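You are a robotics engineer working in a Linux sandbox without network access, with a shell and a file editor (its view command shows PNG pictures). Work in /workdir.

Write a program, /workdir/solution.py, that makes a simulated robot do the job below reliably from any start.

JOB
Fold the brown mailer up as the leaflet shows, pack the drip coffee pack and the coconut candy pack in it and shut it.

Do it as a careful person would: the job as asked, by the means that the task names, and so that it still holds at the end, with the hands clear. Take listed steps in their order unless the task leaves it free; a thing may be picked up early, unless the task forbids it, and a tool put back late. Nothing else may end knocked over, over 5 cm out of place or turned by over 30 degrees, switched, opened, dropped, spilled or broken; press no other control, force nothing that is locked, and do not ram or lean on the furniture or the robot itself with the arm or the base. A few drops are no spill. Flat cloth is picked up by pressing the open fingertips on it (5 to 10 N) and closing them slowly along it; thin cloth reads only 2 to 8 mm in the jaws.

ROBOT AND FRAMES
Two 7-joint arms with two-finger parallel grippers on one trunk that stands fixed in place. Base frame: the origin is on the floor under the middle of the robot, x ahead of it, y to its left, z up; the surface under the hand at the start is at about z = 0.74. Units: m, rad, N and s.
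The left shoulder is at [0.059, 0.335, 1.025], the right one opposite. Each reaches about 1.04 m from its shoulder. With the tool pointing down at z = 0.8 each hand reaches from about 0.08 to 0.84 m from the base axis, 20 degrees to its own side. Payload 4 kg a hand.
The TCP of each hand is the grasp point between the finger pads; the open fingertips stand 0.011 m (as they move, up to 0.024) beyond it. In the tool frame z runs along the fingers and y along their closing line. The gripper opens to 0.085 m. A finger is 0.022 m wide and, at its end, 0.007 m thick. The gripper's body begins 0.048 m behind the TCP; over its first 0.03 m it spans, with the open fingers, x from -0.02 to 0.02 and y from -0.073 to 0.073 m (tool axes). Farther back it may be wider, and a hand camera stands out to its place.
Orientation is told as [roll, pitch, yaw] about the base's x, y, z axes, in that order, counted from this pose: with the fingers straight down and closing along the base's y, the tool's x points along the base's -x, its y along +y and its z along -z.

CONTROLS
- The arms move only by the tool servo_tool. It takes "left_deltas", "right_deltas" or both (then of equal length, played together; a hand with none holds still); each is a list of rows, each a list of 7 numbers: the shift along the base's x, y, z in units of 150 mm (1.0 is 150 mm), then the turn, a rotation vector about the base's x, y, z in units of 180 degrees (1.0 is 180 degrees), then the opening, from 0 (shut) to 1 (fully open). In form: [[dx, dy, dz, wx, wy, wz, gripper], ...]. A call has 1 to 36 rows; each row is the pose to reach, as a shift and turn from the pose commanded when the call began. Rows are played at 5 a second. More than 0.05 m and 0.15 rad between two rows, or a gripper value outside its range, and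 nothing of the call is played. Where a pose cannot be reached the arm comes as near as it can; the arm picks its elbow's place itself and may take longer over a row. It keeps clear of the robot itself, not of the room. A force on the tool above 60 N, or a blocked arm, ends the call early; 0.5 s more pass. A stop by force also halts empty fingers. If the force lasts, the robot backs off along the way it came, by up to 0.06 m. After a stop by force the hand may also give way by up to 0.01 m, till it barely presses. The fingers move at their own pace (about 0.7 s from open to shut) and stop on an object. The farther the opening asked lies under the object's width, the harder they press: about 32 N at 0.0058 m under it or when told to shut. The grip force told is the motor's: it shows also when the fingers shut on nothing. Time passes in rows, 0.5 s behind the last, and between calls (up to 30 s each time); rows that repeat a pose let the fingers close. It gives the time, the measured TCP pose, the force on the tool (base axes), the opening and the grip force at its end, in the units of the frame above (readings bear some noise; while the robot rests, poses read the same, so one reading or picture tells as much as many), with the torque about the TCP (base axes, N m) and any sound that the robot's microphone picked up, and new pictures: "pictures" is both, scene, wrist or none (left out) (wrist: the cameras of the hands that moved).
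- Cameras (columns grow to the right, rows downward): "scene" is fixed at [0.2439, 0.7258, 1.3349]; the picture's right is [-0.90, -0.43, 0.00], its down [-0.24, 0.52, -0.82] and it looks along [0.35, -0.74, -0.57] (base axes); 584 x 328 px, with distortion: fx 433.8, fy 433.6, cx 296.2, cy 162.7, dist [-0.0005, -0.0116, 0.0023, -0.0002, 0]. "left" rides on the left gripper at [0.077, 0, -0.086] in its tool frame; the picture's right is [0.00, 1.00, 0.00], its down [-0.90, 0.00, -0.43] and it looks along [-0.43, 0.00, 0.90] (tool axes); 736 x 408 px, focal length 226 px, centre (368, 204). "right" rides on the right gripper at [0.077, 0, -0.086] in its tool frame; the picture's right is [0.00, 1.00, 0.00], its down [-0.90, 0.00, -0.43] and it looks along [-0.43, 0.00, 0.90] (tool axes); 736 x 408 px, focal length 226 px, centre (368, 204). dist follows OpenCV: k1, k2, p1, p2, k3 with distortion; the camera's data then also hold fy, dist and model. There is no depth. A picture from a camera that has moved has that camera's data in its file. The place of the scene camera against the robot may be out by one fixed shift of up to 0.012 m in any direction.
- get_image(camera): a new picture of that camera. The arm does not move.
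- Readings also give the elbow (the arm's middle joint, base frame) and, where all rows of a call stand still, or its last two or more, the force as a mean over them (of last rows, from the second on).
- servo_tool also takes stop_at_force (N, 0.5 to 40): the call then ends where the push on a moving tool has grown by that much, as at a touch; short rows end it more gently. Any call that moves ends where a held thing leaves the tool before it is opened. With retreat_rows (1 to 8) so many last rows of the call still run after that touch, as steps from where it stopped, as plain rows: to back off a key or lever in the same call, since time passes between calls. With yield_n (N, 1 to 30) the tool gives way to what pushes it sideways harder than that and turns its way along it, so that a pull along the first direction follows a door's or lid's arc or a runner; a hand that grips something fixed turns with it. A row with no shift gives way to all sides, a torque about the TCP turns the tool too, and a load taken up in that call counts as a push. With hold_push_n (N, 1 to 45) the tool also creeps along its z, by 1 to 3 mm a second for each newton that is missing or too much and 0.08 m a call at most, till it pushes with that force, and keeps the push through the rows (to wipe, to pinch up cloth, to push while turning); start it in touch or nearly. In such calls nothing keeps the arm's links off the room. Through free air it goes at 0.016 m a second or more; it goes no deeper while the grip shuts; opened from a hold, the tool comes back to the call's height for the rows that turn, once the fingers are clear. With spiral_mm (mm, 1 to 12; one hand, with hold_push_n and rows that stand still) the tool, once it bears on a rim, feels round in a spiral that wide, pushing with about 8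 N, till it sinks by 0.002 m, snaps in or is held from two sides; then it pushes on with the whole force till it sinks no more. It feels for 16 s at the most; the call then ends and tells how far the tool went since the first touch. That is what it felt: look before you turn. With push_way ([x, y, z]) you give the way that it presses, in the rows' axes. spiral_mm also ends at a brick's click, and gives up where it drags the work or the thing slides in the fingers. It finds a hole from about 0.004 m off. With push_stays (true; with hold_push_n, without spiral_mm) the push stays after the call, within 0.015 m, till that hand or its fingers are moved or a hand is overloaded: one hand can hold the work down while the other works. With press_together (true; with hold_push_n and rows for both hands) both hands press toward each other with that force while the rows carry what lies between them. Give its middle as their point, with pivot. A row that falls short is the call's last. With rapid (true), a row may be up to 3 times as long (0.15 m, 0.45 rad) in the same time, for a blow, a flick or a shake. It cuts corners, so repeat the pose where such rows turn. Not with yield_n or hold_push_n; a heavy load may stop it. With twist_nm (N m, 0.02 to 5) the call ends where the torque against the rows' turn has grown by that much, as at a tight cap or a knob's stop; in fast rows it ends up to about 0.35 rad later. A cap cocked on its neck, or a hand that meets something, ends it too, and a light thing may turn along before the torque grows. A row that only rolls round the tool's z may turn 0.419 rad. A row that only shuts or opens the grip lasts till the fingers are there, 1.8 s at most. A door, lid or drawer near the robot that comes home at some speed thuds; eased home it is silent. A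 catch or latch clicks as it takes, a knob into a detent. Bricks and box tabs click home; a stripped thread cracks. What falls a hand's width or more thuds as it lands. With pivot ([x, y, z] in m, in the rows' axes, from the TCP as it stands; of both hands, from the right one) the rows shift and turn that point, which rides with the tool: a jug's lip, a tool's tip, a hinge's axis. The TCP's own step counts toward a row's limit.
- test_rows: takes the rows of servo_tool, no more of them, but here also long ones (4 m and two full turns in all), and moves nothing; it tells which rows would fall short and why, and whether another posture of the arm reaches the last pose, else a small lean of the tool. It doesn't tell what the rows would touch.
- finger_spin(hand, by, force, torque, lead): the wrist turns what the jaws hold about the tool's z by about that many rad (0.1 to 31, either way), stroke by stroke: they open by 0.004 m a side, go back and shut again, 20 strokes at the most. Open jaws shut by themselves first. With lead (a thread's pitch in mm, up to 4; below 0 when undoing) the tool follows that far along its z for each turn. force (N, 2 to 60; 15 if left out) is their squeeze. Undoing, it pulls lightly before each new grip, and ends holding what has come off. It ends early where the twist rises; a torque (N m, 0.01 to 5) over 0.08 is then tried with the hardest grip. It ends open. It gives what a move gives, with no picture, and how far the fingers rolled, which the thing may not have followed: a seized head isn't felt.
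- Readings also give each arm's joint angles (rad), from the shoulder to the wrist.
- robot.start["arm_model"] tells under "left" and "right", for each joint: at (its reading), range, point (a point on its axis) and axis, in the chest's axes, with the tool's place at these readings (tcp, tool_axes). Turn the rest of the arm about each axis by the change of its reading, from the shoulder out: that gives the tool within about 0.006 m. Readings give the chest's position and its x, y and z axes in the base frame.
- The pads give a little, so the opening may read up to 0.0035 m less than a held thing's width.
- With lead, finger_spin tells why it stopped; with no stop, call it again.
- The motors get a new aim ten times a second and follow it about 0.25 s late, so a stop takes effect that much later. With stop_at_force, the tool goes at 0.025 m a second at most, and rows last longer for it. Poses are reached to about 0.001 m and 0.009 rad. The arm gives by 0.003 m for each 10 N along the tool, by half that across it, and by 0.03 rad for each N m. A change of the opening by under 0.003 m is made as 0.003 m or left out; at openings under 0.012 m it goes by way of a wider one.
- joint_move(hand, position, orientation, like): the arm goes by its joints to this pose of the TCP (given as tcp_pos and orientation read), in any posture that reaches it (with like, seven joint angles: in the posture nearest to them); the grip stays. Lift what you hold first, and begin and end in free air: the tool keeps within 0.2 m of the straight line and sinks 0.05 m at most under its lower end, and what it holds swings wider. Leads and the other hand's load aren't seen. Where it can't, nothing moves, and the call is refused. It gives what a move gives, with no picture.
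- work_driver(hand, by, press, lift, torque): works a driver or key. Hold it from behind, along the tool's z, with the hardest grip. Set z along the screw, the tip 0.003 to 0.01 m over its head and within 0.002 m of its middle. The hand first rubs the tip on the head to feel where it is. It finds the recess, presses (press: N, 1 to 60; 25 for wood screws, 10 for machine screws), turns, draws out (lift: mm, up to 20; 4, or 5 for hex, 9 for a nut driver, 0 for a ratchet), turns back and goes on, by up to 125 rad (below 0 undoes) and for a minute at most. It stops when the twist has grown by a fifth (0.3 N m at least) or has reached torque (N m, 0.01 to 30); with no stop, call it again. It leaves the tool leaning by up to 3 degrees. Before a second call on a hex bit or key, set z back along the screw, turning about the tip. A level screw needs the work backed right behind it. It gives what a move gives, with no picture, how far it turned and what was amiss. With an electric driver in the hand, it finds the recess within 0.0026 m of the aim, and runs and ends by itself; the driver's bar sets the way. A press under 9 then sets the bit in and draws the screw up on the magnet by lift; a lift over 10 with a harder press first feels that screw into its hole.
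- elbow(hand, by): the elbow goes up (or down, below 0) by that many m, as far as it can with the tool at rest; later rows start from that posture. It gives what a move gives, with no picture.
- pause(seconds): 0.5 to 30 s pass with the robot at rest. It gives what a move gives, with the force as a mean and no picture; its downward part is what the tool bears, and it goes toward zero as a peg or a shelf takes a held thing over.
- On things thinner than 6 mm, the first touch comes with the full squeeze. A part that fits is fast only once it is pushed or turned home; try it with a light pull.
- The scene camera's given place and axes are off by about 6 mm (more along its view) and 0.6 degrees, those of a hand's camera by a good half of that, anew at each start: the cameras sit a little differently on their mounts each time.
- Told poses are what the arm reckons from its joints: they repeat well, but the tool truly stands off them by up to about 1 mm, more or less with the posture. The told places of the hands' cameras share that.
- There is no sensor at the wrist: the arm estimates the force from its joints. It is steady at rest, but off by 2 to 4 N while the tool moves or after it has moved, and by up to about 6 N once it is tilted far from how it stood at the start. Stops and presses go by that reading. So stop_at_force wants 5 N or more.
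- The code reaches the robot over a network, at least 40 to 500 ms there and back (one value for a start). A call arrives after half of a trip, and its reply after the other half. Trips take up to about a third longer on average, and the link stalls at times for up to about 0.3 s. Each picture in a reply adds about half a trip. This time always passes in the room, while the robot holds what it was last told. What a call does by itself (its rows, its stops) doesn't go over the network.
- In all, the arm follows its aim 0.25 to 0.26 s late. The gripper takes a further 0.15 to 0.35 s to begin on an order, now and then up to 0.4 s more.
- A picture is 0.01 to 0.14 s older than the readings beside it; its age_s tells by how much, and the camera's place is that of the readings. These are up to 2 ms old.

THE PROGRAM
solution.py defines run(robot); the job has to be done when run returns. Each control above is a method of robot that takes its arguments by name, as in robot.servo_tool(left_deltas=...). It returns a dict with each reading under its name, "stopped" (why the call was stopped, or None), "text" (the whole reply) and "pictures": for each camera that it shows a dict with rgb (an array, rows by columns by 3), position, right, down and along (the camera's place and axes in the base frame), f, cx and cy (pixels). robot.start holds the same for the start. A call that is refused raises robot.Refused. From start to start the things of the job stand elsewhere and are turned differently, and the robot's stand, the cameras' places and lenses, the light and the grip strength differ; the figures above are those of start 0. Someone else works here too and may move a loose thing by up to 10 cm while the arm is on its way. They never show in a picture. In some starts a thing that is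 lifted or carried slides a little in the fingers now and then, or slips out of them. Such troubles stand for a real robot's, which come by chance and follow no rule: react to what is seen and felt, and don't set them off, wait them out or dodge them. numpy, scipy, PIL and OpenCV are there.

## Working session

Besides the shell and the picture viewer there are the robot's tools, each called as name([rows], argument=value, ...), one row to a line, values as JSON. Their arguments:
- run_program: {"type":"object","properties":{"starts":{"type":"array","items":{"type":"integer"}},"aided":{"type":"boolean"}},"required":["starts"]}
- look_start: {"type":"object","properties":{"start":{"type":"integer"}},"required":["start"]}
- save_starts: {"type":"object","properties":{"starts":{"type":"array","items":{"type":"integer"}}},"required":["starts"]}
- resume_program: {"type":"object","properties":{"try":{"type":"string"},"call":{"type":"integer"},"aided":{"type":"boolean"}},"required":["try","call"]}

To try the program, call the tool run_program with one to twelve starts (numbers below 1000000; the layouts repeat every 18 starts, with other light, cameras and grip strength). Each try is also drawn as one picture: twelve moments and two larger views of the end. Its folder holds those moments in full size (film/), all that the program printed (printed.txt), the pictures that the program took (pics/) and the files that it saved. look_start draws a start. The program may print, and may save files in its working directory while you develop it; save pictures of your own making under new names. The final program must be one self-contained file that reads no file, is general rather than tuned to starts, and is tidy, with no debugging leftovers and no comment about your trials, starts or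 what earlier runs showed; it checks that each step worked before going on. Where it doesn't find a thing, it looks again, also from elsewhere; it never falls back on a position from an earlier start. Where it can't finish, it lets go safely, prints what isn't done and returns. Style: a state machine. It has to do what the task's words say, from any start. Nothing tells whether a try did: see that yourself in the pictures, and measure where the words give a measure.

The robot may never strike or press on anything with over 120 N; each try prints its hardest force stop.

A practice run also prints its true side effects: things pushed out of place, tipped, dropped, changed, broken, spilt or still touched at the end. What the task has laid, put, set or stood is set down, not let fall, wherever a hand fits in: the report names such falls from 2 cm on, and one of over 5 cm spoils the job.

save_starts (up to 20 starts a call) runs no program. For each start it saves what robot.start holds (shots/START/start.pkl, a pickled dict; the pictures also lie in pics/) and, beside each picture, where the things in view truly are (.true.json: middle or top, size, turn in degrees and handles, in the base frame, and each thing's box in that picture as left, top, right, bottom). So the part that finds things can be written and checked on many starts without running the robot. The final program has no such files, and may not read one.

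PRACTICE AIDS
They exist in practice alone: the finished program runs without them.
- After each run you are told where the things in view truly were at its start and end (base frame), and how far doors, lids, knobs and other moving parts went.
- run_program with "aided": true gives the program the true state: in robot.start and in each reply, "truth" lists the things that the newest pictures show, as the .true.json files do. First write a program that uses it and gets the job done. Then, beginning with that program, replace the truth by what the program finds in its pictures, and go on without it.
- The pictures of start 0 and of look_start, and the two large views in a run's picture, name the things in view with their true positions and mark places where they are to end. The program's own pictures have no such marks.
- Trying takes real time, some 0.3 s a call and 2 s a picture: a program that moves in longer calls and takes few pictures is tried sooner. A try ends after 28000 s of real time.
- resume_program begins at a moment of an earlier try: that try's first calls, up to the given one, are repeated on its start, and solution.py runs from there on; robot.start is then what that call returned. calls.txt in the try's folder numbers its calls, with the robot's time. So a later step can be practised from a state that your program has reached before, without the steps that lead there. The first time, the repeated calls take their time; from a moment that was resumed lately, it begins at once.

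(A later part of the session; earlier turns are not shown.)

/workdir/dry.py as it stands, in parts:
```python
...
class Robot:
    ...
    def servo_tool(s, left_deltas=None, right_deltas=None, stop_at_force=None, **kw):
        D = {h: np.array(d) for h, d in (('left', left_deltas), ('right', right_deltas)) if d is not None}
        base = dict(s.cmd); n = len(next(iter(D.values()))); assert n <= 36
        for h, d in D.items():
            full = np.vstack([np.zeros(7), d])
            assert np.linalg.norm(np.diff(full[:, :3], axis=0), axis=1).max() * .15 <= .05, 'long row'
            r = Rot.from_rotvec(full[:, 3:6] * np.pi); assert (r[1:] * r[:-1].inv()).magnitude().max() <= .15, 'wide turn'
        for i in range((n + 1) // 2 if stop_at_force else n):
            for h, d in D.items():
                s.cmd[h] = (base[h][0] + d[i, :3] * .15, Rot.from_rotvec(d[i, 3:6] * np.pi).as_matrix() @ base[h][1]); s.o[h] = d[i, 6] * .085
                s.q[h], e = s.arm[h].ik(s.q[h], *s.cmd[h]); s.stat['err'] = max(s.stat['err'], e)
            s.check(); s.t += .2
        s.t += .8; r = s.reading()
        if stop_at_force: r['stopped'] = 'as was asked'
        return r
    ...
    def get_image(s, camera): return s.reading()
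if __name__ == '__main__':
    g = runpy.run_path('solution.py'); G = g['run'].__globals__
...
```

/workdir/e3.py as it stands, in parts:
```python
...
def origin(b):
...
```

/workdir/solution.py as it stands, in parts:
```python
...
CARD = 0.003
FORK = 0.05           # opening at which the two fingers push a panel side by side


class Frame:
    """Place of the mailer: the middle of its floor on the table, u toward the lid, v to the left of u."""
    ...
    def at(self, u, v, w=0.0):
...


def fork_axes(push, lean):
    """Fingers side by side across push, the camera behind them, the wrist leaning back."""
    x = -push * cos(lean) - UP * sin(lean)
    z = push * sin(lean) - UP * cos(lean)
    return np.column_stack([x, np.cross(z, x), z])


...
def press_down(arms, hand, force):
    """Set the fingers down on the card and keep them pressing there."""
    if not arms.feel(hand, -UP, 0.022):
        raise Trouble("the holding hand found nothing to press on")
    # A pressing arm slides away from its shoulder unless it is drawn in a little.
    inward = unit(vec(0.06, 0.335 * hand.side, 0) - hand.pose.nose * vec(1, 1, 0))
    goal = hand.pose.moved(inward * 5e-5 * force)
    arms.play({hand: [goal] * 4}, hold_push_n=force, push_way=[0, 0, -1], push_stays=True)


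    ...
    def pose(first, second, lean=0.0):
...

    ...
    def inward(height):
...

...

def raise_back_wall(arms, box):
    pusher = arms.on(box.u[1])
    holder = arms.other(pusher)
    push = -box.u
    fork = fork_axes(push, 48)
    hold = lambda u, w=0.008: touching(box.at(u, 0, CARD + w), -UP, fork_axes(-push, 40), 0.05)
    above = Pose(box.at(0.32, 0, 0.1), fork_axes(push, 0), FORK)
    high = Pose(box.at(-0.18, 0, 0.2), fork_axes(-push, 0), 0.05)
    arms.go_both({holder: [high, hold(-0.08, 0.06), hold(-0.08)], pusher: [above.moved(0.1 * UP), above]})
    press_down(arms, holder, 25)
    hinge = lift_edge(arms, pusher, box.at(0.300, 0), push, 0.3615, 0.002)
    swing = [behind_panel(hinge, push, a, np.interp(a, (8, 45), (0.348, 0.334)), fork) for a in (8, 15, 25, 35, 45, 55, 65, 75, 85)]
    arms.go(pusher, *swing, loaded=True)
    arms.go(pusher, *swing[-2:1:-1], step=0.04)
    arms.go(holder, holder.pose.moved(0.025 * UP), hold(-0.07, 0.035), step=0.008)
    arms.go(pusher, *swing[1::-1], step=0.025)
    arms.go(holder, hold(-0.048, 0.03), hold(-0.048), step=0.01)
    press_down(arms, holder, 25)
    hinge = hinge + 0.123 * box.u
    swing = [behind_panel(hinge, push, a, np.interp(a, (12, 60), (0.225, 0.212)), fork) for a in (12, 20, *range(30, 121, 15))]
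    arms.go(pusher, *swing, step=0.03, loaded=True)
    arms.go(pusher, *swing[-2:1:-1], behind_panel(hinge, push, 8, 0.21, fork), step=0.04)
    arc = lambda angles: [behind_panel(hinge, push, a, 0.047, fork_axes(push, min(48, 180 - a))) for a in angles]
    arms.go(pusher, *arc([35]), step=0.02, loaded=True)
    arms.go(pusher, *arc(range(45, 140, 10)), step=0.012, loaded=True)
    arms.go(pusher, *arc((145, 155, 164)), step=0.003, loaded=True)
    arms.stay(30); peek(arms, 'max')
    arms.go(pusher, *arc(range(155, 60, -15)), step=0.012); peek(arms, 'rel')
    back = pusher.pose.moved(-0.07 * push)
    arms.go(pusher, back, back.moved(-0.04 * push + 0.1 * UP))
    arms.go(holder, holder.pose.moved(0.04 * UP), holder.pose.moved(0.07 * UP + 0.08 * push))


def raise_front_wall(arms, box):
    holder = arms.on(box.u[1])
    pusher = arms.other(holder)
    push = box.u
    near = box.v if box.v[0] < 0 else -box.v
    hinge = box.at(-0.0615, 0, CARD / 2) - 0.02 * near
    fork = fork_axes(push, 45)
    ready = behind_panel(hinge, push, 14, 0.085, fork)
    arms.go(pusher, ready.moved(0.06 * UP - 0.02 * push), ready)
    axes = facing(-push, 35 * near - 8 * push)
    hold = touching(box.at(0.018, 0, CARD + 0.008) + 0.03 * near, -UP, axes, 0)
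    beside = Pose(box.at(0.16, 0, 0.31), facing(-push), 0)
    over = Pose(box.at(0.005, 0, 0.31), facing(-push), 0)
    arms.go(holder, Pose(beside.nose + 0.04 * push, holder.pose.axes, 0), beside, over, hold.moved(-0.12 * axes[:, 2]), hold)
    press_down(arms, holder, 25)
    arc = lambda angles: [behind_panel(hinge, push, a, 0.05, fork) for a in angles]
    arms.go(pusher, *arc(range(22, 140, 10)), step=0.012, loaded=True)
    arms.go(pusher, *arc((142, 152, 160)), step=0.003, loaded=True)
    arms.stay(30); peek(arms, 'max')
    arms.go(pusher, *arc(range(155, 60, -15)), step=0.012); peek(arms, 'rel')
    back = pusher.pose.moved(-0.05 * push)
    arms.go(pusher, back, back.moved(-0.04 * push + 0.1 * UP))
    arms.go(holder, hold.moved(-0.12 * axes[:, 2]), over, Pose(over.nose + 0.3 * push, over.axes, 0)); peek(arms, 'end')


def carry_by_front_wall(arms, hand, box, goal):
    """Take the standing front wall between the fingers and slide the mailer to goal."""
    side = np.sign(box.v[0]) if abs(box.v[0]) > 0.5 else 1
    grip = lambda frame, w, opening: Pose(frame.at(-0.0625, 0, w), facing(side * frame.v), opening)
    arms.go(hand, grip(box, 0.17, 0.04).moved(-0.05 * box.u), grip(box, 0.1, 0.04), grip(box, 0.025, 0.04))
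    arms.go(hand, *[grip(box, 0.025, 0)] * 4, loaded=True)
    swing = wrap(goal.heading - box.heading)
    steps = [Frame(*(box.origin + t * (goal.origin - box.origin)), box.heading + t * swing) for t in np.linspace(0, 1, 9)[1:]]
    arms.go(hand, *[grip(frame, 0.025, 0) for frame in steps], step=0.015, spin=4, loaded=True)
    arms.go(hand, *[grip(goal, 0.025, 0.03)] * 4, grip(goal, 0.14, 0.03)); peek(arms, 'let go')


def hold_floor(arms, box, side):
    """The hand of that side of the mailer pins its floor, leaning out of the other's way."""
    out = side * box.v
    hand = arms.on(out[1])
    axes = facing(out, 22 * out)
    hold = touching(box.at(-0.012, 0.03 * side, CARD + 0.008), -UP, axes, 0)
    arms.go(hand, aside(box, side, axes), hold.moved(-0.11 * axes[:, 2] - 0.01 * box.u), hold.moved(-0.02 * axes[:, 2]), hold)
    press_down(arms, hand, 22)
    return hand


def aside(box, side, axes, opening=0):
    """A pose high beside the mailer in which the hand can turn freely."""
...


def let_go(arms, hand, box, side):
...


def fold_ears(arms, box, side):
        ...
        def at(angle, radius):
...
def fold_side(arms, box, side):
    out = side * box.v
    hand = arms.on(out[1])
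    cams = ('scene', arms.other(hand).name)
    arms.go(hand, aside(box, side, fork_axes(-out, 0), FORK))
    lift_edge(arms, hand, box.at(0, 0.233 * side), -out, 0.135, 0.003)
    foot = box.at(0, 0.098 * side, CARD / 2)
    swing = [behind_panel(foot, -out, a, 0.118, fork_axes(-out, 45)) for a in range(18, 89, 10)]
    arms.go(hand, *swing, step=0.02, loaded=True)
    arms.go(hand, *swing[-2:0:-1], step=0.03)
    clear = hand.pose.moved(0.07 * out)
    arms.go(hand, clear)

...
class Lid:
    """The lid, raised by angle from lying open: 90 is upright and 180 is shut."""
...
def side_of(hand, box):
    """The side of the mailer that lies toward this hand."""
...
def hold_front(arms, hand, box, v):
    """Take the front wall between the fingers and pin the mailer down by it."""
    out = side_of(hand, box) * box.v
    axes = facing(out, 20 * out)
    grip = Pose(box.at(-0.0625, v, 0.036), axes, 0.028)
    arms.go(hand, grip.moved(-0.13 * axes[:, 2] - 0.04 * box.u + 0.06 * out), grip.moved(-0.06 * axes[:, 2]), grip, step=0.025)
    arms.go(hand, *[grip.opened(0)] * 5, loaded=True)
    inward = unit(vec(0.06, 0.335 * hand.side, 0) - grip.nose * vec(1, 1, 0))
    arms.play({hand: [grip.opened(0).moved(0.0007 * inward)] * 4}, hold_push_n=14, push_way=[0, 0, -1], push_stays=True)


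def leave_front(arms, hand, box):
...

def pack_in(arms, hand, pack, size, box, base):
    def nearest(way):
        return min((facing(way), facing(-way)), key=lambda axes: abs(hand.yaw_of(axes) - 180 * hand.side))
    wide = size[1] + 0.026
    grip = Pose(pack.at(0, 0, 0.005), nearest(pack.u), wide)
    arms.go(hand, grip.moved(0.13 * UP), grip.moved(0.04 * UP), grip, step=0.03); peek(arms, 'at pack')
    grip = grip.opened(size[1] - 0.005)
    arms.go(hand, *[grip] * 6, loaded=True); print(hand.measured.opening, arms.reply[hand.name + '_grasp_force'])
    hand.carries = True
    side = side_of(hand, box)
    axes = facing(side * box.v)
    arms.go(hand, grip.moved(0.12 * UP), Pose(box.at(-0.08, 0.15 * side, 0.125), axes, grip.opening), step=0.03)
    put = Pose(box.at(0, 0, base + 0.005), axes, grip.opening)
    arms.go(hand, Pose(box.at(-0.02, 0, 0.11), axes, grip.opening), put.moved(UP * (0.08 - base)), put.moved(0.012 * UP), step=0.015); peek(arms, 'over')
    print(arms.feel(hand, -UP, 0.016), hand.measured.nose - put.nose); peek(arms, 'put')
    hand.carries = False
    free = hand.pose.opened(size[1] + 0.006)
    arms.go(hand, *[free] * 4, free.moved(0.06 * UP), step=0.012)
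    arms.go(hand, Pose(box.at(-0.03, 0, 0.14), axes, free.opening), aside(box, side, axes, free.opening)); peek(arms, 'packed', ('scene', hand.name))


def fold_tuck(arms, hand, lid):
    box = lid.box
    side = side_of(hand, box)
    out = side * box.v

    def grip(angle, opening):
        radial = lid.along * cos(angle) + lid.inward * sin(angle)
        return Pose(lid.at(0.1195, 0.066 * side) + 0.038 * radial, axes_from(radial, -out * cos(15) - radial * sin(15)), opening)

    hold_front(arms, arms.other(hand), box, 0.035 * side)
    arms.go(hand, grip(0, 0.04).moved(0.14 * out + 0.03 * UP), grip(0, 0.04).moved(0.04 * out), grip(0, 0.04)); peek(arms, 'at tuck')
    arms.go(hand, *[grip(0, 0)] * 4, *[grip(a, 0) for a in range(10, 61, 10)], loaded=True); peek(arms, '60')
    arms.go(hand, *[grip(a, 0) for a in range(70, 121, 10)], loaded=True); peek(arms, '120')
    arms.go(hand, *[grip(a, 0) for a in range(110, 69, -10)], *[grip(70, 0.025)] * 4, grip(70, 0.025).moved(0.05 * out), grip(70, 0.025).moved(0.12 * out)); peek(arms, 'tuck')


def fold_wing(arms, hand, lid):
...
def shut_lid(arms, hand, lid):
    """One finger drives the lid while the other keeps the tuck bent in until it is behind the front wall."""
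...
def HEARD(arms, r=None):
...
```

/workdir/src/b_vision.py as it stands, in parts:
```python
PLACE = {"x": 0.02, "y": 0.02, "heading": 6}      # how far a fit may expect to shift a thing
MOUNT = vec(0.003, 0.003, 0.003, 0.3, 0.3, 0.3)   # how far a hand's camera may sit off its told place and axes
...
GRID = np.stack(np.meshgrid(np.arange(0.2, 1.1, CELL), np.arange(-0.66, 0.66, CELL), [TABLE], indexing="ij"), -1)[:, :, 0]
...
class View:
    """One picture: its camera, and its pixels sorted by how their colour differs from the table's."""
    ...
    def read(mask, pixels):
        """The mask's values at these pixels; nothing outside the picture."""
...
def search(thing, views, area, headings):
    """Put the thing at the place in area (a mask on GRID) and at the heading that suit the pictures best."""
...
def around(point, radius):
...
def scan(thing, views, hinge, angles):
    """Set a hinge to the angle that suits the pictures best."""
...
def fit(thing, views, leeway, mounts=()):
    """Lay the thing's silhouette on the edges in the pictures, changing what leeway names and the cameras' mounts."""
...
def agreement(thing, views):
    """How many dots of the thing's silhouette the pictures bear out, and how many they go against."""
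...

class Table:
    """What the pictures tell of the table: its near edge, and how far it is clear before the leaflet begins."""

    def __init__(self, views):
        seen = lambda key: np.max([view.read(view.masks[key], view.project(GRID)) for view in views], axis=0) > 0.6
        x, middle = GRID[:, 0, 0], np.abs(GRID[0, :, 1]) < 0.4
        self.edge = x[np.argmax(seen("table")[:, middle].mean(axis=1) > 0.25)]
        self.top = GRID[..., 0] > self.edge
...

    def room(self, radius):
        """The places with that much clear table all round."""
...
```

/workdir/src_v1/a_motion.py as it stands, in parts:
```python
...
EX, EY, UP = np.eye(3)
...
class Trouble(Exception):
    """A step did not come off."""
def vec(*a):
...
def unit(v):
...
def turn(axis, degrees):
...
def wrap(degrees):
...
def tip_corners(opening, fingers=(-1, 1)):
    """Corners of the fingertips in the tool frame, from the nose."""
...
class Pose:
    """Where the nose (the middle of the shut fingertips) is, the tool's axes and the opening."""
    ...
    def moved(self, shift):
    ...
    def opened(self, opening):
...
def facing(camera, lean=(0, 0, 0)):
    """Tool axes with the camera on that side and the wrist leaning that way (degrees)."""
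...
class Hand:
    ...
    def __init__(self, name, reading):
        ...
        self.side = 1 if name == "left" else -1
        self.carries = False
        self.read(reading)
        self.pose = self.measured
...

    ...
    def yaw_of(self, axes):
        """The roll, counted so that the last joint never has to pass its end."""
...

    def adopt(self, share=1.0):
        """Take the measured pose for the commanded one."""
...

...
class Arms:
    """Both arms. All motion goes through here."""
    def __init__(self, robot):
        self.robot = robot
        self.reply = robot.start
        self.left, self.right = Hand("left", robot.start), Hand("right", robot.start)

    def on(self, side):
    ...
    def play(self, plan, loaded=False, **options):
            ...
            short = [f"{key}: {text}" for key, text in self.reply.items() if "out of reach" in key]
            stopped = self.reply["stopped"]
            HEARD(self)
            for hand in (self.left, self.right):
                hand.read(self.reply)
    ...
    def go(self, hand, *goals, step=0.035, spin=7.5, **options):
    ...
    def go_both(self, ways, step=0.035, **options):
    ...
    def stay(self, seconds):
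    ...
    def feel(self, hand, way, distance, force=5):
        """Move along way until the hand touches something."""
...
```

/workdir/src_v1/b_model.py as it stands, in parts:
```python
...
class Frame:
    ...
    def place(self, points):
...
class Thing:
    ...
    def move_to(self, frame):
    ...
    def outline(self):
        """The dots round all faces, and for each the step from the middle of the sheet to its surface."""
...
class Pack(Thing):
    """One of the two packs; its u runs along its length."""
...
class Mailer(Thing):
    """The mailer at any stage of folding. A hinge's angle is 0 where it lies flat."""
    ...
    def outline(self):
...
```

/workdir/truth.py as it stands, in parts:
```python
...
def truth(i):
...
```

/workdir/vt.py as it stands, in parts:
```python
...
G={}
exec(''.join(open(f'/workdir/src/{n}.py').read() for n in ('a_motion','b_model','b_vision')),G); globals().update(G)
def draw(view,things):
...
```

```bash
cd /workdir && cat >> src/b_vision.py <<'E'


class Sight:
    """What the hands' cameras have found: the table, the mailer and the packs."""

    SHIFTS = (vec(0, 0, 0), vec(0.07, 0, 0.04), vec(-0.07, 0, 0.06))

    def __init__(self, arms):
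        self.arms, self.hands = arms, (arms.left, arms.right)
        self.mounts = {hand: np.zeros(6) for hand in self.hands}
        self.mailer = Mailer()
        self.packs = [Pack("drip coffee pack", "brown", 0.115, 0.052, 0.019),
                      Pack("coconut candy pack", "green", 0.1, 0.05, 0.018)]
        self.table = None

    def take(self, *hands):
        return [View(self.arms.robot.get_image(camera=hand.name)["pictures"][hand.name], self.mounts[hand]) for hand in hands]

    def look_in(self, middle):
        """Pictures of middle from high on both sides."""
        self.arms.go_both({hand: [Pose(middle + 0.19 * hand.side * EY + 0.29 * UP, facing(hand.side * EY, 25 * hand.side * EY), 0)]
                           for hand in self.hands})
        return self.take(*self.hands)

    def look_round(self, shift):
        """Pictures of the whole table: first outward, then inward."""
        middle = vec(0.56, 0, TABLE) + shift
        self.arms.go_both({hand: [Pose(middle + 0.25 * hand.side * EY + 0.3 * UP, facing(-hand.side * EY), 0)] for hand in self.hands})
        return self.take(*self.hands) + self.look_in(middle)

    def survey(self):
        """Find everything while the blank lies flat, and learn from it how the cameras sit on the hands."""
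        views = self.take(*self.hands)
        for shift in self.SHIFTS:
            views += self.look_round(shift)
            self.table = Table(views)
            search(self.mailer, views[-4:], self.table.top, range(0, 360, 6))
            fit(self.mailer, views, PLACE, list(self.mounts.values()))
            if all(borne_out(self.mailer, pair) for pair in (views[-4:-2], views[-2:])) and all(
                    self.spot_pack(pack, views[-4:], self.table.top) for pack in self.packs):
                return
            views = []
        raise Trouble("the mailer and the packs weren't all found")

    def spot_pack(self, pack, views, area):
        search(pack, views, area, range(0, 180, 12))
        fit(pack, views, PLACE)
        return borne_out(pack, views)

    def find_pack(self, pack):
        for shift in self.SHIFTS:
            if self.spot_pack(pack, self.look_round(shift), self.table.top):
                return
        raise Trouble(f"the {pack.name} is nowhere to be seen")

    def find_mailer(self, expected=None):
        """Find the mailer again, and the angles of its hinges; expected holds those that were just folded."""
        mailer, expected = self.mailer, expected or {}
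        mailer.state.update(expected)
        believed = dict(mailer.state)
        dots, _ = mailer.outline()
        middle = (dots.min(axis=0) + dots.max(axis=0)) / 2 * (1, 1, 0) + TABLE * UP
        for shift in self.SHIFTS:
            views = self.look_in(middle + shift)
            mailer.state.update(believed)
            search(mailer, views, around(mailer.frame.origin, 0.14), believed["heading"] + np.arange(-42, 43, 6))
            fit(mailer, views, PLACE)
            for hinge, angle in expected.items():
                scan(mailer, views, hinge, sorted(range(-15, 121, 5), key=lambda other: abs(other - angle)))
            fit(mailer, views, {**PLACE, **{hinge: 6 for hinge in mailer.panels if believed[hinge] or hinge in expected}})
            if borne_out(mailer, views):
                return
        raise Trouble("the mailer isn't to be seen in the shape it should have")

    def confirm(self, *hands):
        """A last look before a hand touches the mailer, which may have been moved meanwhile."""
        agree, differ = agreement(self.mailer, self.take(*hands))
        if differ > 15 and differ > 0.5 * agree:
            raise Trouble("the mailer is no longer where it was")
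E
python3 - <<'E'
s=open('/workdir/src/b_vision.py').read()
s=s.replace('''class Table:''','''def borne_out(thing, views):
    agree, differ = agreement(thing, views)
    return agree > 60 and differ < 0.35 * agree


class Table:''')
open('/workdir/src/b_vision.py','w').write(s)

s=open('/workdir/src/a_motion.py').read()
s=s.replace('''            stopped = self.reply["stopped"]
            HEARD(self)
''','''            stopped = self.reply["stopped"]
            self.heard += self.reply.get("heard") or ""
''').replace('''        self.reply = robot.start
''','''        self.reply, self.heard = robot.start, ""
''').replace('''        self.carries = False
''','''        self.shoulder = vec(0.059, 0.335 * self.side, 0)
        self.carries = False
''').replace('''    def adopt(self, share=1.0):''','''    def homeward(self, point):
        """The level step from point to under the shoulder."""
        return (self.shoulder - point) * (1, 1, 0)

    def adopt(self, share=1.0):''')
open('/workdir/src/a_motion.py','w').write(s)

import re
for n in ('c_fold','c_shut'):
    s=open(f'/workdir/src/{n}.py').read()
    s=re.sub(r"; peek\(arms, [^;\n]*\)(?=;|\n)","",s)
    s=re.sub(r"; print\([^\n]*\)(?=\n)","",s)
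    s=re.sub(r"\n    peek\(arms, 'shut', cams\)","",s)
    s=s.replace("    cams = ('scene', arms.other(hand).name)\n","")
    s=s.replace("unit(vec(0.06, 0.335 * hand.side, 0) - hand.pose.nose * vec(1, 1, 0))","unit(hand.homeward(hand.pose.nose))").replace("unit(vec(0.06, 0.335 * hand.side, 0) - grip.nose * vec(1, 1, 0))","unit(hand.homeward(grip.nose))")
    if n=='c_fold':
        s="\n\n"+"FORK = 0.05           # opening at which the two fingers push a panel side by side\n\n\n"+s[s.index("def fork_axes"):]
        s=s.replace("Frame(*(box.origin + t * (goal.origin - box.origin)), box","Frame(*(box.origin + t * (goal.origin - box.origin))[:2], box")
        s=s.replace("def raise_back_wall(arms, box):\n","def raise_back_wall(arms, sight):\n    box = sight.mailer.frame\n")
        s=s.replace("""    arms.go_both({holder: [high, hold(-0.08, 0.06), hold(-0.08)], pusher: [above.moved(0.1 * UP), above]})
""","""    arms.go_both({holder: [high, hold(-0.08, 0.06)], pusher: [above.moved(0.1 * UP), above]})
    sight.confirm(holder, pusher)
    arms.go(holder, hold(-0.08))
""")
        s=s.replace("def raise_front_wall(arms, box):\n","def raise_front_wall(arms, sight):\n    box = sight.mailer.frame\n")
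        s=s.replace("""    arms.go(pusher, ready.moved(0.06 * UP - 0.02 * push), ready)
""","""    arms.go(pusher, ready.moved(0.06 * UP - 0.02 * push))
    sight.confirm(pusher, holder)
    arms.go(pusher, ready)
""")
        s=s.replace("""    beside = Pose(box.at(0.16, 0, 0.31), facing(-push), 0)
""","").replace("arms.go(holder, Pose(beside.nose + 0.04 * push, holder.pose.axes, 0), beside, over,","arms.go(holder, Pose(over.nose + 0.16 * push, over.axes, 0), over,")
        s=s.replace("def carry_by_front_wall(arms, hand, box, goal):\n    \"\"\"Take the standing front wall between the fingers and slide the mailer to goal.\"\"\"\n","def carry_by_front_wall(arms, sight, hand, goal):\n    \"\"\"Take the standing front wall between the fingers and slide the mailer to goal.\"\"\"\n    box = sight.mailer.frame\n")
        s=s.replace("grip(box, 0.1, 0.04), grip(box, 0.025, 0.04))","grip(box, 0.1, 0.04))\n    sight.confirm(hand, arms.other(hand))\n    arms.go(hand, grip(box, 0.025, 0.04))")
        s=s.replace("def hold_floor(arms, box, side):","def hold_floor(arms, sight, side):").replace("""way.\"\"\"
    out = side * box.v
    hand = arms.on(out[1])
    axes = facing(out, 22 * out)""","""way.\"\"\"
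    box = sight.mailer.frame
    out = side * box.v
    hand = arms.on(out[1])
    axes = facing(out, 22 * out)""")
        s=s.replace("    arms.go(hand, aside(box, side, axes), hold.moved(-0.11 * axes[:, 2] - 0.01 * box.u), hold.moved(-0.02 * axes[:, 2]), hold)\n","    arms.go(hand, hold.moved(-0.11 * axes[:, 2] - 0.01 * box.u))\n    sight.confirm(hand, arms.other(hand))\n    arms.go(hand, hold.moved(-0.02 * axes[:, 2]), hold)\n")
    else:
        s=s[:s.index("def pack_in")]+s[s.index("def fold_tuck"):]
        s=s.replace("    arms.stay(30)\n    arms.go(hand, hand.pose.moved(0.05 * UP), step=0.005)\n    arms.go(hand, aside(box, side, hand.pose.axes))\n    arms.stay(30)\n","    arms.stay(30)\n    arms.go(hand, hand.pose.moved(0.05 * UP), step=0.005)\n    arms.go(hand, aside(box, side, hand.pose.axes))\n")
    open(f'/workdir/src/{n}.py','w').write(s)
E
cat > src/c_clear.py <<'E'


def drag_blank(arms, sight, goal):
    """Slide and turn the flat blank toward goal, with a fingertip of each hand on it."""
    mailer, table = sight.mailer, sight.table
    start = mailer.frame
    swing = wrap(goal.heading - start.heading)
    swing /= np.ceil(abs(swing) / 66 + 1e-6)
    path = [start]
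    for share in np.linspace(0, 1, 13):
        heading = start.heading + share * swing
        middle = start.at(0.06, 0) + share * (goal.at(0.06, 0) - start.at(0.06, 0))
        x, y, _ = middle - 0.06 * Frame(0, 0, heading).u
        too_far = Frame(x, y, heading).place(mailer.dots)[:, 0].max() - table.far + 0.025
        path.append(Frame(x - max(too_far, 0), y, heading))

    spots = [(u, side * v) for side in SIDES for u, v in ((0, 0.05), (0.093, 0.05), (-0.093, 0.05), (0.185, 0.04), (0, 0.13), (0, 0.2))]
    tracks = [np.array([frame.at(*spot) for frame in path]) for spot in spots]

    def ease(pair):
        left, right = pair
        spans = [np.linalg.norm(hand.homeward(track), axis=1).max() for hand, track in zip(sight.hands, pair)]
        x = np.concatenate(pair)[:, 0]
        return min(np.linalg.norm(left[0] - right[0]) - 0.2, (left - right)[:, 1].min() - 0.08,
                   x.min() - table.edge - 0.02, table.far - 0.07 - x.max(), 0.72 - max(spans))

    pair = max(((left, right) for left in tracks for right in tracks), key=ease)
    ways = {hand: [Pose(point + CARD * UP, turn(UP, frame.heading - start.heading - swing / 2) @ facing(hand.side * EY), 0)
                   for point, frame in zip(track, path)] for hand, track in zip(sight.hands, pair)}
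    raised = lambda index, height: {hand: [way[index].moved(height * UP)] for hand, way in ways.items()}
    arms.go_both(raised(0, 0.08))
    sight.confirm(*sight.hands)
    arms.go_both(raised(0, 0.025))
    if arms.go_both(raised(0, 0.004), step=0.005, stop_at_force=8):
        raise Trouble("something lies where the blank should be")
    arms.go_both({hand: [pose.moved(-0.003 * UP) for pose in way[:1] + way] for hand, way in ways.items()}, step=0.012, loaded=True)
    arms.go_both(raised(-1, 0.02), step=0.008)
    arms.go_both(raised(-1, 0.1))
    mailer.move_to(path[-1])


def over_pack(hand, pack, frame, opening):
    """The pose that takes a pack lying at frame across its width, the fingertips just clear of the table."""
    home = hand.homeward(frame.origin)
    lean = unit(home) * np.clip((np.linalg.norm(home) - 0.7) * 170, 0, 20)
    axes = min((facing(way * frame.u, lean) for way in (1, -1)), key=lambda axes: abs(hand.yaw_of(axes) - 180 * hand.side))
    lowest = (tip_corners(pack.width) @ axes.T)[:, 2].min()
    nose = frame.at(0, 0, pack.height / 2) + axes[:, 2] * (pack.height / 2 - 0.004 + lowest) / -axes[2, 2]
    return Pose(nose, axes, opening)


def pick_up(arms, sight, pack):
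    """Take a pack from the table, after a close look. Returns the hand."""
    hand = arms.on(pack.state["y"])
    for _ in range(4):
        grip = over_pack(hand, pack, pack.frame, pack.width + 0.028)
        hover, seen = grip.moved(0.1 * UP), pack.frame
        arms.go(hand, Pose(hover.nose + 0.14 * UP, hover.axes, hover.opening), hover)
        if not sight.spot_pack(pack, sight.take(hand), around(seen.origin, 0.16)):
            arms.go(hand, hover.moved(0.18 * UP))
            sight.find_pack(pack)
            hand = arms.on(pack.state["y"])
        elif np.linalg.norm(pack.frame.origin - seen.origin) < 0.02:
            break
    else:
        raise Trouble(f"the {pack.name} doesn't stay where it is seen")
    grip = over_pack(hand, pack, pack.frame, grip.opening)
    arms.go(hand, grip.moved(0.035 * UP))
    if arms.go(hand, grip, step=0.005, stop_at_force=7):
        raise Trouble(f"a finger came down on the {pack.name}")
    arms.go(hand, *[grip.opened(pack.width - 0.005)] * 6, loaded=True)
    if not pack.width - 0.0045 < hand.measured.opening < pack.width + 0.004:
        raise Trouble(f"the fingers didn't get the {pack.name}")
    hand.carries = True
    return hand


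def put_down(arms, hand, pack, lift):
    """Lower the pack till it rests, open the fingers and draw them up. Returns the height at which it came to rest."""
    if not arms.feel(hand, -UP, 0.02):
        raise Trouble(f"nothing to set the {pack.name} on")
    hand.carries = False
    height = hand.measured.nose[2] - TABLE
    free = hand.pose.opened(pack.width + 0.006)
    arms.go(hand, *[free] * 4, free.moved(lift * UP), step=0.012)
    return height


def shift_pack(arms, sight, pack, place):
    """Move a pack to another place on the table, barely lifted."""
    hand = pick_up(arms, sight, pack)
    start, goal = hand.pose, Frame(*place[:2], pack.state["heading"])
    end = Pose(start.nose + goal.origin - pack.frame.origin, start.axes, start.opening)
    arms.go(hand, start.moved(0.01 * UP), end.moved(0.01 * UP), step=0.015)
    put_down(arms, hand, pack, 0.04)
    arms.go(hand, hand.pose.moved(0.2 * UP))
    pack.move_to(goal)


def pack_in(arms, sight, pack, base):
    """Lay a pack in the middle of the box, on whatever reaches up to base."""
    hand = pick_up(arms, sight, pack)
    box = sight.mailer.frame
    side = side_of(hand, box)
    grip, axes = hand.pose, facing(side * box.v)
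    held = lambda u, v, w: Pose(box.at(u, v * side, w + 0.005), axes, grip.opening)
    arms.go(hand, grip.moved(0.015 * UP), held(-0.03, 0.21, 0.015), held(-0.01, 0.19, 0.08), step=0.02)
    sight.confirm(hand, arms.other(hand))
    arms.go(hand, held(-0.005, 0.02, 0.08), held(0, 0, 0.075), step=0.025)
    if arms.go(hand, held(0, 0, base + 0.012), step=0.005, stop_at_force=7):
        raise Trouble(f"the {pack.name} caught on something on its way in")
    height = put_down(arms, hand, pack, 0.06)
    arms.go(hand, Pose(box.at(-0.03, 0, 0.14), axes, hand.pose.opening), aside(box, side, axes, hand.pose.opening))
    return height
E
cat > src/d_job.py <<'E'


class Job:
    """The state machine. Each state does one step, checks it and names the next state."""

    def __init__(self, robot):
        self.arms = Arms(robot)
        self.sight = Sight(self.arms)
        self.mailer = self.sight.mailer

    @property
    def wall_place(self):
        """Where the blank lies while its front and back are raised: the lid to the left, each arm at one end."""
        table = self.sight.table
        return Frame(np.clip(0.55, table.edge + 0.13, table.far - 0.27), 0, 90)

    @property
    def box_place(self):
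        """Where the rest is done: the lid toward the robot, each arm at one side."""
        return Frame(max(0.5, self.sight.table.edge + 0.095), 0, 180)

    def survey(self):
        self.sight.survey()
        return "clear_table"

    def clear_table(self):
        sight, x = self.sight, GRID[..., 0]
        busy = around(self.mailer.frame.at(0.06, 0), 0.34) | around(self.wall_place.at(0.06, 0), 0.34) | around(self.box_place.origin, 0.33)
        busy |= (x > self.box_place.origin[0] - 0.13) & (x < self.wall_place.origin[0] + 0.13)
        for pack, other in zip(sight.packs, sight.packs[::-1]):
            here = pack.frame.origin
            distance = np.linalg.norm(GRID - here, axis=2)
            if busy.flat[np.argmin(distance)]:
                span = np.linalg.norm(self.arms.on(here[1]).homeward(GRID), axis=2)
                free = sight.table.room(0.08) & ~around(other.frame.origin, 0.17) & ~cv2.dilate(busy.astype(np.uint8), np.ones((7, 7))).astype(bool)
                cost = distance + 3 * np.maximum(span - 0.7, 0) + 9 * ~free
                shift_pack(self.arms, sight, pack, GRID.reshape(-1, 3)[np.argmin(cost)])
        sight.find_mailer()
        return "place_blank"

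    def place_blank(self):
        box, goal = self.mailer.frame, self.wall_place
        if np.linalg.norm(box.origin - goal.origin) < 0.025 and abs(wrap(box.heading - goal.heading)) < 7:
            return "back_wall"
        drag_blank(self.arms, self.sight, goal)
        self.sight.find_mailer()
        return "place_blank"

    def back_wall(self):
        raise_back_wall(self.arms, self.sight)
        self.sight.find_mailer({"back wall": 88, "lid": -5, "tuck": 2, "front wall": 26, "left back ear": -12, "right back ear": -12})
        return "front_wall"

    def front_wall(self):
        raise_front_wall(self.arms, self.sight)
        self.sight.find_mailer({"front wall": 88, "left front ear": -12, "right front ear": -12})
        return "turn_box"

    def turn_box(self):
        carry_by_front_wall(self.arms, self.sight, self.arms.right, self.box_place)
        self.mailer.move_to(self.box_place)
        self.sight.find_mailer()
        return "ears"

    def ears(self):
        for side, name in SIDES.items():
            box = self.mailer.frame
            holder = hold_floor(self.arms, self.sight, -side)
            fold_ears(self.arms, box, side)
            let_go(self.arms, holder, box, -side)
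            self.sight.find_mailer({f"{name} front ear": 83, f"{name} back ear": 83})
        return "sides"

    def sides(self):
        for side, name in SIDES.items():
            box = self.mailer.frame
            holder = hold_floor(self.arms, self.sight, -side)
            fold_side(self.arms, box, side)
            let_go(self.arms, holder, box, -side)
            self.mailer.state.update({f"{name} wall top": 80, f"{name} inner wall": 99, f"{name} front ear": 90, f"{name} back ear": 90})
            self.sight.find_mailer({f"{name} outer wall": 90})
        return "pack"

    def pack(self):
        base = CARD
        for pack in self.sight.packs:
            print(pack_in(self.arms, self.sight, pack, base))
            base += pack.height
            self.sight.find_mailer()
        return "tuck"

    @property
    def lid(self):
        return Lid(self.mailer.frame, self.mailer.state["back wall"] + self.mailer.state["lid"])

    def tuck(self):
        arms, lid = self.arms, self.lid
        fold_tuck(arms, arms.left, lid)
        fold_wing(arms, arms.left, lid)
        leave_front(arms, arms.right, lid.box)
        self.sight.find_mailer({"tuck": 64, "right wing": 100})
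        lid = self.lid
        hold_front(arms, arms.left, lid.box, 0.035)
        fold_wing(arms, arms.right, lid)
        leave_front(arms, arms.left, lid.box)
        self.sight.find_mailer({"left wing": 100})
        return "shut"

    def shut(self):
        shut_lid(self.arms, self.arms.right, self.lid)
        self.sight.find_mailer({"lid": 90, "tuck": 88})
        return "done"


def run(robot):
    job, state = Job(robot), "survey"
    while state != "done":
        state = getattr(job, state)()
E
cat > src/dev.py <<'E'


import pickle, os
np.set_printoptions(precision=4, suppress=True)
SH = lambda k: {'front wall':'F','back wall':'B','lid':'lid','tuck':'T'}.get(k) or k[0].upper() + ''.join(w[0] for w in k.split()[1:] if w != 'wall')
class Proxy:
    def __init__(s, robot):
        s.robot, s.start, s.Refused, s.truth, s.n, s.time, s.pics, s.lastpos = robot, robot.start, robot.Refused, {}, 0, 0, [], {}
        s.note(robot.start)
    def note(s, r):
        s.time = r.get('time', s.time)
        if r.get('pictures'): s.truth.update({x['name']: x for x in r.get('truth') or []}); s.fresh = {x['name'] for x in r.get('truth') or []}
        if r.get('heard'): print(f"  #{s.n} heard {r['heard']}")
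        st = r.get('stopped')
        if st and 'as was asked' not in st and ('left the tool' not in st or any(h.carries for h in JOB.sight.hands)): print(f"  #{s.n} STOP {st[:100]}")
    def __getattr__(s, name):
        def call(**k):
            s.n += 1; r = getattr(s.robot, name)(**k); s.note(r)
            return r
        return call
    def state(s):
        m = s.truth.get('brown mailer')
        if not m: return {}
        t = dict(x=m['centre'][0], y=m['centre'][1], heading=m['yaw'] + 90, tilt=m['tilt'])
        for k in JOB.mailer.panels:
            n = 'brown mailer ' + k.replace('wing', 'lid wing').replace('tuck', 'tuck flap')
            if n in s.truth: t[k] = s.truth[n]['now']
        return t
DATA = []; LAST = {}; JOB = None; SAVE = True
def packline(p):
    T = JOB.arms.robot.truth.get(p.name)
    return f"{p.name[:4]} ({p.state['x']:.3f},{p.state['y']:.3f},{p.state['heading']:.0f})" + (f" err {np.round((p.frame.origin[:2]-T['centre'][:2])*1000)} {wrap(2*(p.state['heading']-T['yaw']))/2:.0f}" if T else '')
def report(tag):
    R, e = JOB.arms.robot, JOB.mailer.state; t = R.state(); out = f"[{tag}] #{R.n} t={R.time:.0f} ({e['x']:.3f},{e['y']:.3f},{e['heading']:.0f})"
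    if t: out += f" err {(e['x']-t['x'])*1000:.1f},{(e['y']-t['y'])*1000:.1f},{wrap(e['heading']-t['heading']):.1f}" + (f" TILT {t['tilt']}" if t['tilt'] > 1 else '')
    for k in JOB.mailer.panels:
        v = t.get(k, e[k])
        if k != 'floor' and (abs(v - LAST.get(k, 0)) >= 2 or abs(v - e[k]) >= 4 and k in ('front wall', 'back wall', 'lid', 'tuck')):
            LAST[k] = v; out += f" {SH(k)}={v:.0f}" + (f"/{e[k]:.0f}" if t else '')
    print(out, np.round(agreement(JOB.mailer, JOB.sight.recent)).astype(int))
def spy(cls, name, after):
    old = getattr(cls, name)
    def new(self, *a, **k):
        before = dict(self.mailer.state); self.recent = []; self.kept = []; result = 'raised'
        try:
            result = old(self, *a, **k); return result
        finally:
            if name == 'spot_pack': self.recent = a[1]
            if SAVE: DATA.append(dict(kind=name, n=JOB.arms.robot.n, before=before, after=dict(self.mailer.state), truth=JOB.arms.robot.state(), args=a[0] if a and isinstance(a[0], dict) else getattr(a[0], 'name', None) if a else None,
                packs={p.name: (dict(p.state), JOB.arms.robot.truth.get(p.name)) for p in self.packs}, mounts={h.name: m.copy() for h, m in self.mounts.items()},
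                pics=[v.tag for v in (a[1] if name == 'spot_pack' else self.all[self.mark:])]))
            after(self, result, *a)
    def outer(self, *a, **k):
        if name != 'spot_pack': self.mark = len(self.all)
        return new(self, *a, **k)
    setattr(cls, name, outer)
_take = Sight.take; Sight.all = []; Sight.mark = 0
def take(self, *hands):
    views = []
    for h in hands:
        v, = _take(self, h); v.tag = (JOB.arms.robot.n, h.name); views.append(v)
    self.all += views; self.recent = views
    return views
Sight.take = take
def after_survey(s, r): s.recent = s.all[-2:]; report('survey'); print(f"  edge {s.table.edge:.3f} far {s.table.far:.3f} mounts", [np.round(m / MOUNT, 1) for m in s.mounts.values()])
spy(Sight, 'survey', after_survey)
spy(Sight, 'find_mailer', lambda s, r, *a: report('look' + '!' * (r == 'raised') + '+' * ((len(s.all) - s.mark) // 2 - 1)))
def after_confirm(s, r, *a):
    g = agreement(s.mailer, s.recent)
    if r == 'raised' or g[1] > .25 * g[0] or g[0] < 40: report('confirm' + '!' * (r == 'raised'))
spy(Sight, 'confirm', after_confirm)
spy(Sight, 'spot_pack', lambda s, r, p, v, a: print('  ', packline(p), np.round(agreement(p, v)).astype(int), '' if r else 'NO'))
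def dev_job(robot):
    global JOB
    JOB = Job(Proxy(robot)); return JOB
def dump():
    if SAVE: pickle.dump(DATA, open('data.pkl', 'wb'))
E
cat > t1.py <<'E'
def run(robot):
    job, state = dev_job(robot), "survey"
    try:
        while state != STOP:
            state = getattr(job, state)()
    except Trouble as t: print('TROUBLE in', state, t)
    finally: dump()
STOP = "back_wall"
E
cat > build.sh <<'E'
#!/bin/bash
cd /workdir
if [ "$1" = final ]; then cat src/[a-d]_*.py > solution.py; else cat src/[a-d]_*.py src/dev.py "$@" > solution.py; fi
python3 -c "import ast;ast.parse(open('solution.py').read())"
E
./build.sh t1.py; grep -n "peek\|print" src/c_*.py; cat runs/029_start14/pics/264_left.json
```

```text
{"position": [0.7154, 0.427, 1.0361], "right": [-0.9819, -0.1896, 0.0025], "down": [-0.1701, 0.8871, 0.4293], "along": [-0.0836, 0.4211, -0.9032], "f": 225.8, "cx": 368.0, "cy": 204.0, "age_s": 0.035}
```

```bash
cd /workdir && python3 - <<'E'
s=open('dry.py').read()
s=s[:s.index("if __name__")]
s=s.replace("        for i in range((n + 1) // 2 if stop_at_force else n):","        stop_at_force = stop_at_force and np.linalg.norm(next(iter(D.values()))[0, :3]) * .15 < .0016\n        for i in range((n + 1) // 2 if stop_at_force else n):")
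s=s.replace("s.o[h] = d[i, 6] * .085","s.o[h] = d[i, 6] * .085 + .003 * (min(abs(d[i, 6] * .085 - .047), abs(d[i, 6] * .085 - .045)) < 1e-6)")
s+='''
EDGE = [.326,.374,.416,.374,.374,.464,.32,.326,.374,.374,.368,.422,.416,.314,.374,.374,.374,.326]
def dry(n, stop='done', show=True):
    import glob
    from truth import truth
    G = {}; exec(''.join(open(f).read() for f in sorted(glob.glob('/workdir/src/[a-d]_*.py'))), G)
    robot = Robot(n, show); T = truth(n)
    class Table(G['Table']):
        def __init__(s, views):
            s.edge = EDGE[n]; s.far = s.edge + .49; g = G['GRID']; s.top = g[..., 0] > s.edge
            s.clear = (s.top & ((g[..., 0] < s.far) | (abs(g[..., 1]) > .35)) & (abs(g[..., 1]) < .58)).astype(np.uint8)
    def search(thing, *a):
        if not thing.state['x']:
            t = T[thing.name]; thing.state.update(x=t['centre'][0], y=t['centre'][1], heading=t['yaw'] + 90 * ('mailer' in thing.name))
    G.update(Table=Table, search=search, fit=lambda *a: {}, scan=lambda *a: None, borne_out=lambda *a: True, agreement=lambda *a: (100, 0), print=lambda *a: None)
    G['Sight'].take = lambda s, *h: []
    job, state = G['Job'](robot), 'survey'; out = []
    while state != stop:
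        new = getattr(job, state)(); t = robot.report(state); out.append((state, t)); state = new
    return job, out
if __name__ == '__main__':
    if sys.argv[1] != 'all': dry(int(sys.argv[1]), *sys.argv[2:])
    else:
        for n in range(18):
            job, out = dry(n, sys.argv[2], False)
            print(n, ' | '.join(f"{s[:5]} e{t['err']*1000:.0f} m{t['margin']:.2f}{t['which']} g{min(t['gap']*1000,999):.0f}" for s, t in out if t['margin'] < 9), [(round(float(p.state['x']), 2), round(float(p.state['y']), 2)) for p in job.sight.packs])
'''
open('dry.py','w').write(s)
E
python3 dry.py all back_wall; python3 dry.py 14
```

```text
0 surve e0 m0.37(l7) g270 | clear e0 m0.36(l6) g360 | place e0 m0.57(l6) g157 | place e0 m0.49(l6) g172 [(0.7, 0.39), (0.7, -0.32)]
1 surve e0 m0.51(l6) g299 | clear e0 m0.20(l6) g360 | place e0 m0.66(l6) g155 | place e0 m0.59(r7) g182 [(0.73, 0.38), (0.7, -0.3)]
2 surve e0 m0.53(l6) g293 | clear e0 m0.37(l6) g360 | place e0 m0.51(l6) g131 | place e0 m0.40(r4) g135 [(0.7, 0.4), (0.69, -0.31)]
3 surve e0 m0.50(l7) g275 | clear e3 m0.00(r4) g360 | place e0 m0.61(l6) g156 | place e0 m0.53(l6) g179 [(0.74, 0.35), (0.74, -0.32)]
4 surve e0 m0.43(l6) g299 | clear e0 m0.27(r6) g351 | place e0 m0.63(l7) g155 | place e0 m0.63(l6) g182 [(0.76, 0.34), (0.72, -0.31)]
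5 surve e0 m0.50(l6) g281 | clear e7 m0.00(r4) g360 | place e0 m0.53(r4) g88 | place e0 m0.57(l6) g179 [(0.83, 0.37), (0.75, -0.33)]
6 surve e0 m0.50(l7) g283 | clear e0 m0.21(r6) g360 | place e0 m0.54(l6) g160 [(0.7, 0.39), (0.73, -0.3)]
7 surve e0 m0.46(r6) g280 | clear e4 m0.00(l4) g303 | place e0 m0.46(r7) g141 | place e0 m0.22(r7) g154 [(0.74, 0.37), (0.7, -0.39)]
8 surve e0 m0.48(r6) g299 | clear e0 m0.33(l6) g360 | place e0 m0.44(r7) g176 [(0.7, 0.47), (0.8, -0.24)]
9 surve e0 m0.41(l6) g299 | clear e15 m0.00(l4) g325 | place e0 m0.57(l6) g156 | place e0 m0.49(l6) g167 [(0.76, 0.36), (0.7, -0.33)]
10 surve e0 m0.51(l7) g256 | clear e4 m0.00(l4) g360 | place e0 m0.57(l6) g157 | place e0 m0.49(l6) g172 [(0.74, 0.37), (0.7, -0.32)]
11 surve e0 m0.50(r6) g299 | clear e0 m0.25(l6) g360 | place e0 m0.54(l6) g162 [(0.72, 0.38), (0.7, -0.37)]
12 surve e0 m0.37(r6) g299 | clear e44 m0.00(l4) g336 | place e0 m0.08(r6) g68 | place e0 m0.28(r6) g74 [(0.76, 0.36), (0.85, -0.5)]
13 surve e0 m0.50(r6) g299 | clear e0 m0.42(r6) g360 | place e0 m0.59(l4) g182 [(0.69, 0.4), (0.69, -0.3)]
14 surve e0 m0.49(l6) g297 | clear e0 m0.40(r6) g360 [(0.73, 0.42), (0.7, -0.3)]
15 surve e0 m0.44(l6) g299 | clear e36 m0.00(l4) g304 | place e0 m0.08(l6) g-1 | place e0 m0.17(l6) g25 [(0.77, 0.5), (0.75, -0.25)]
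16 surve e0 m0.42(l6) g299 | clear e0 m0.21(r6) g360 | place e0 m0.63(l6) g133 | place e0 m0.66(l6) g182 [(0.73, 0.36), (0.73, -0.29)]
17 surve e0 m0.51(r6) g243 | clear e16 m0.00(r4) g360 | place e0 m0.34(r4) g156 | place e0 m0.47(l6) g119 [(0.7, 0.4), (0.75, -0.44)]
survey         t=    9 err=0 margin=0.49(l6) j6=1.35 gap=297 low=343 stand=357
clear_table    t=   30 err=0 margin=0.40(r6) j6=0.78 gap=360 low=105 stand=315
place_blank    t=   30 err=0 margin=9.00 j6=9.00 gap=9000 low=9000 stand=9000
back_wall      t=  122 err=0 margin=0.64(r6) j6=0.52 gap=37 low=11 stand=260
front_wall     t=  192 err=0 margin=0.20(l6) j6=0.60 gap=13 low=10 stand=167
turn_box       t=  212 err=0 margin=0.70(r6) j6=0.92 gap=84 low=129 stand=314
ears           t=  315 err=0 margin=0.56(r4) j6=0.42 gap=70 low=44 stand=232
sides          t=  449 err=0 margin=0.54(l4) j6=0.36 gap=33 low=24 stand=158
pack           t=  509 err=2 margin=0.00(l4) j6=0.70 gap=125 low=105 stand=257
tuck           t=  612 err=0 margin=0.24(r4) j6=0.17 gap=26 low=77 stand=145
shut           t=  696 err=0 margin=0.47(r7) j6=0.60 gap=70 low=61 stand=144
```

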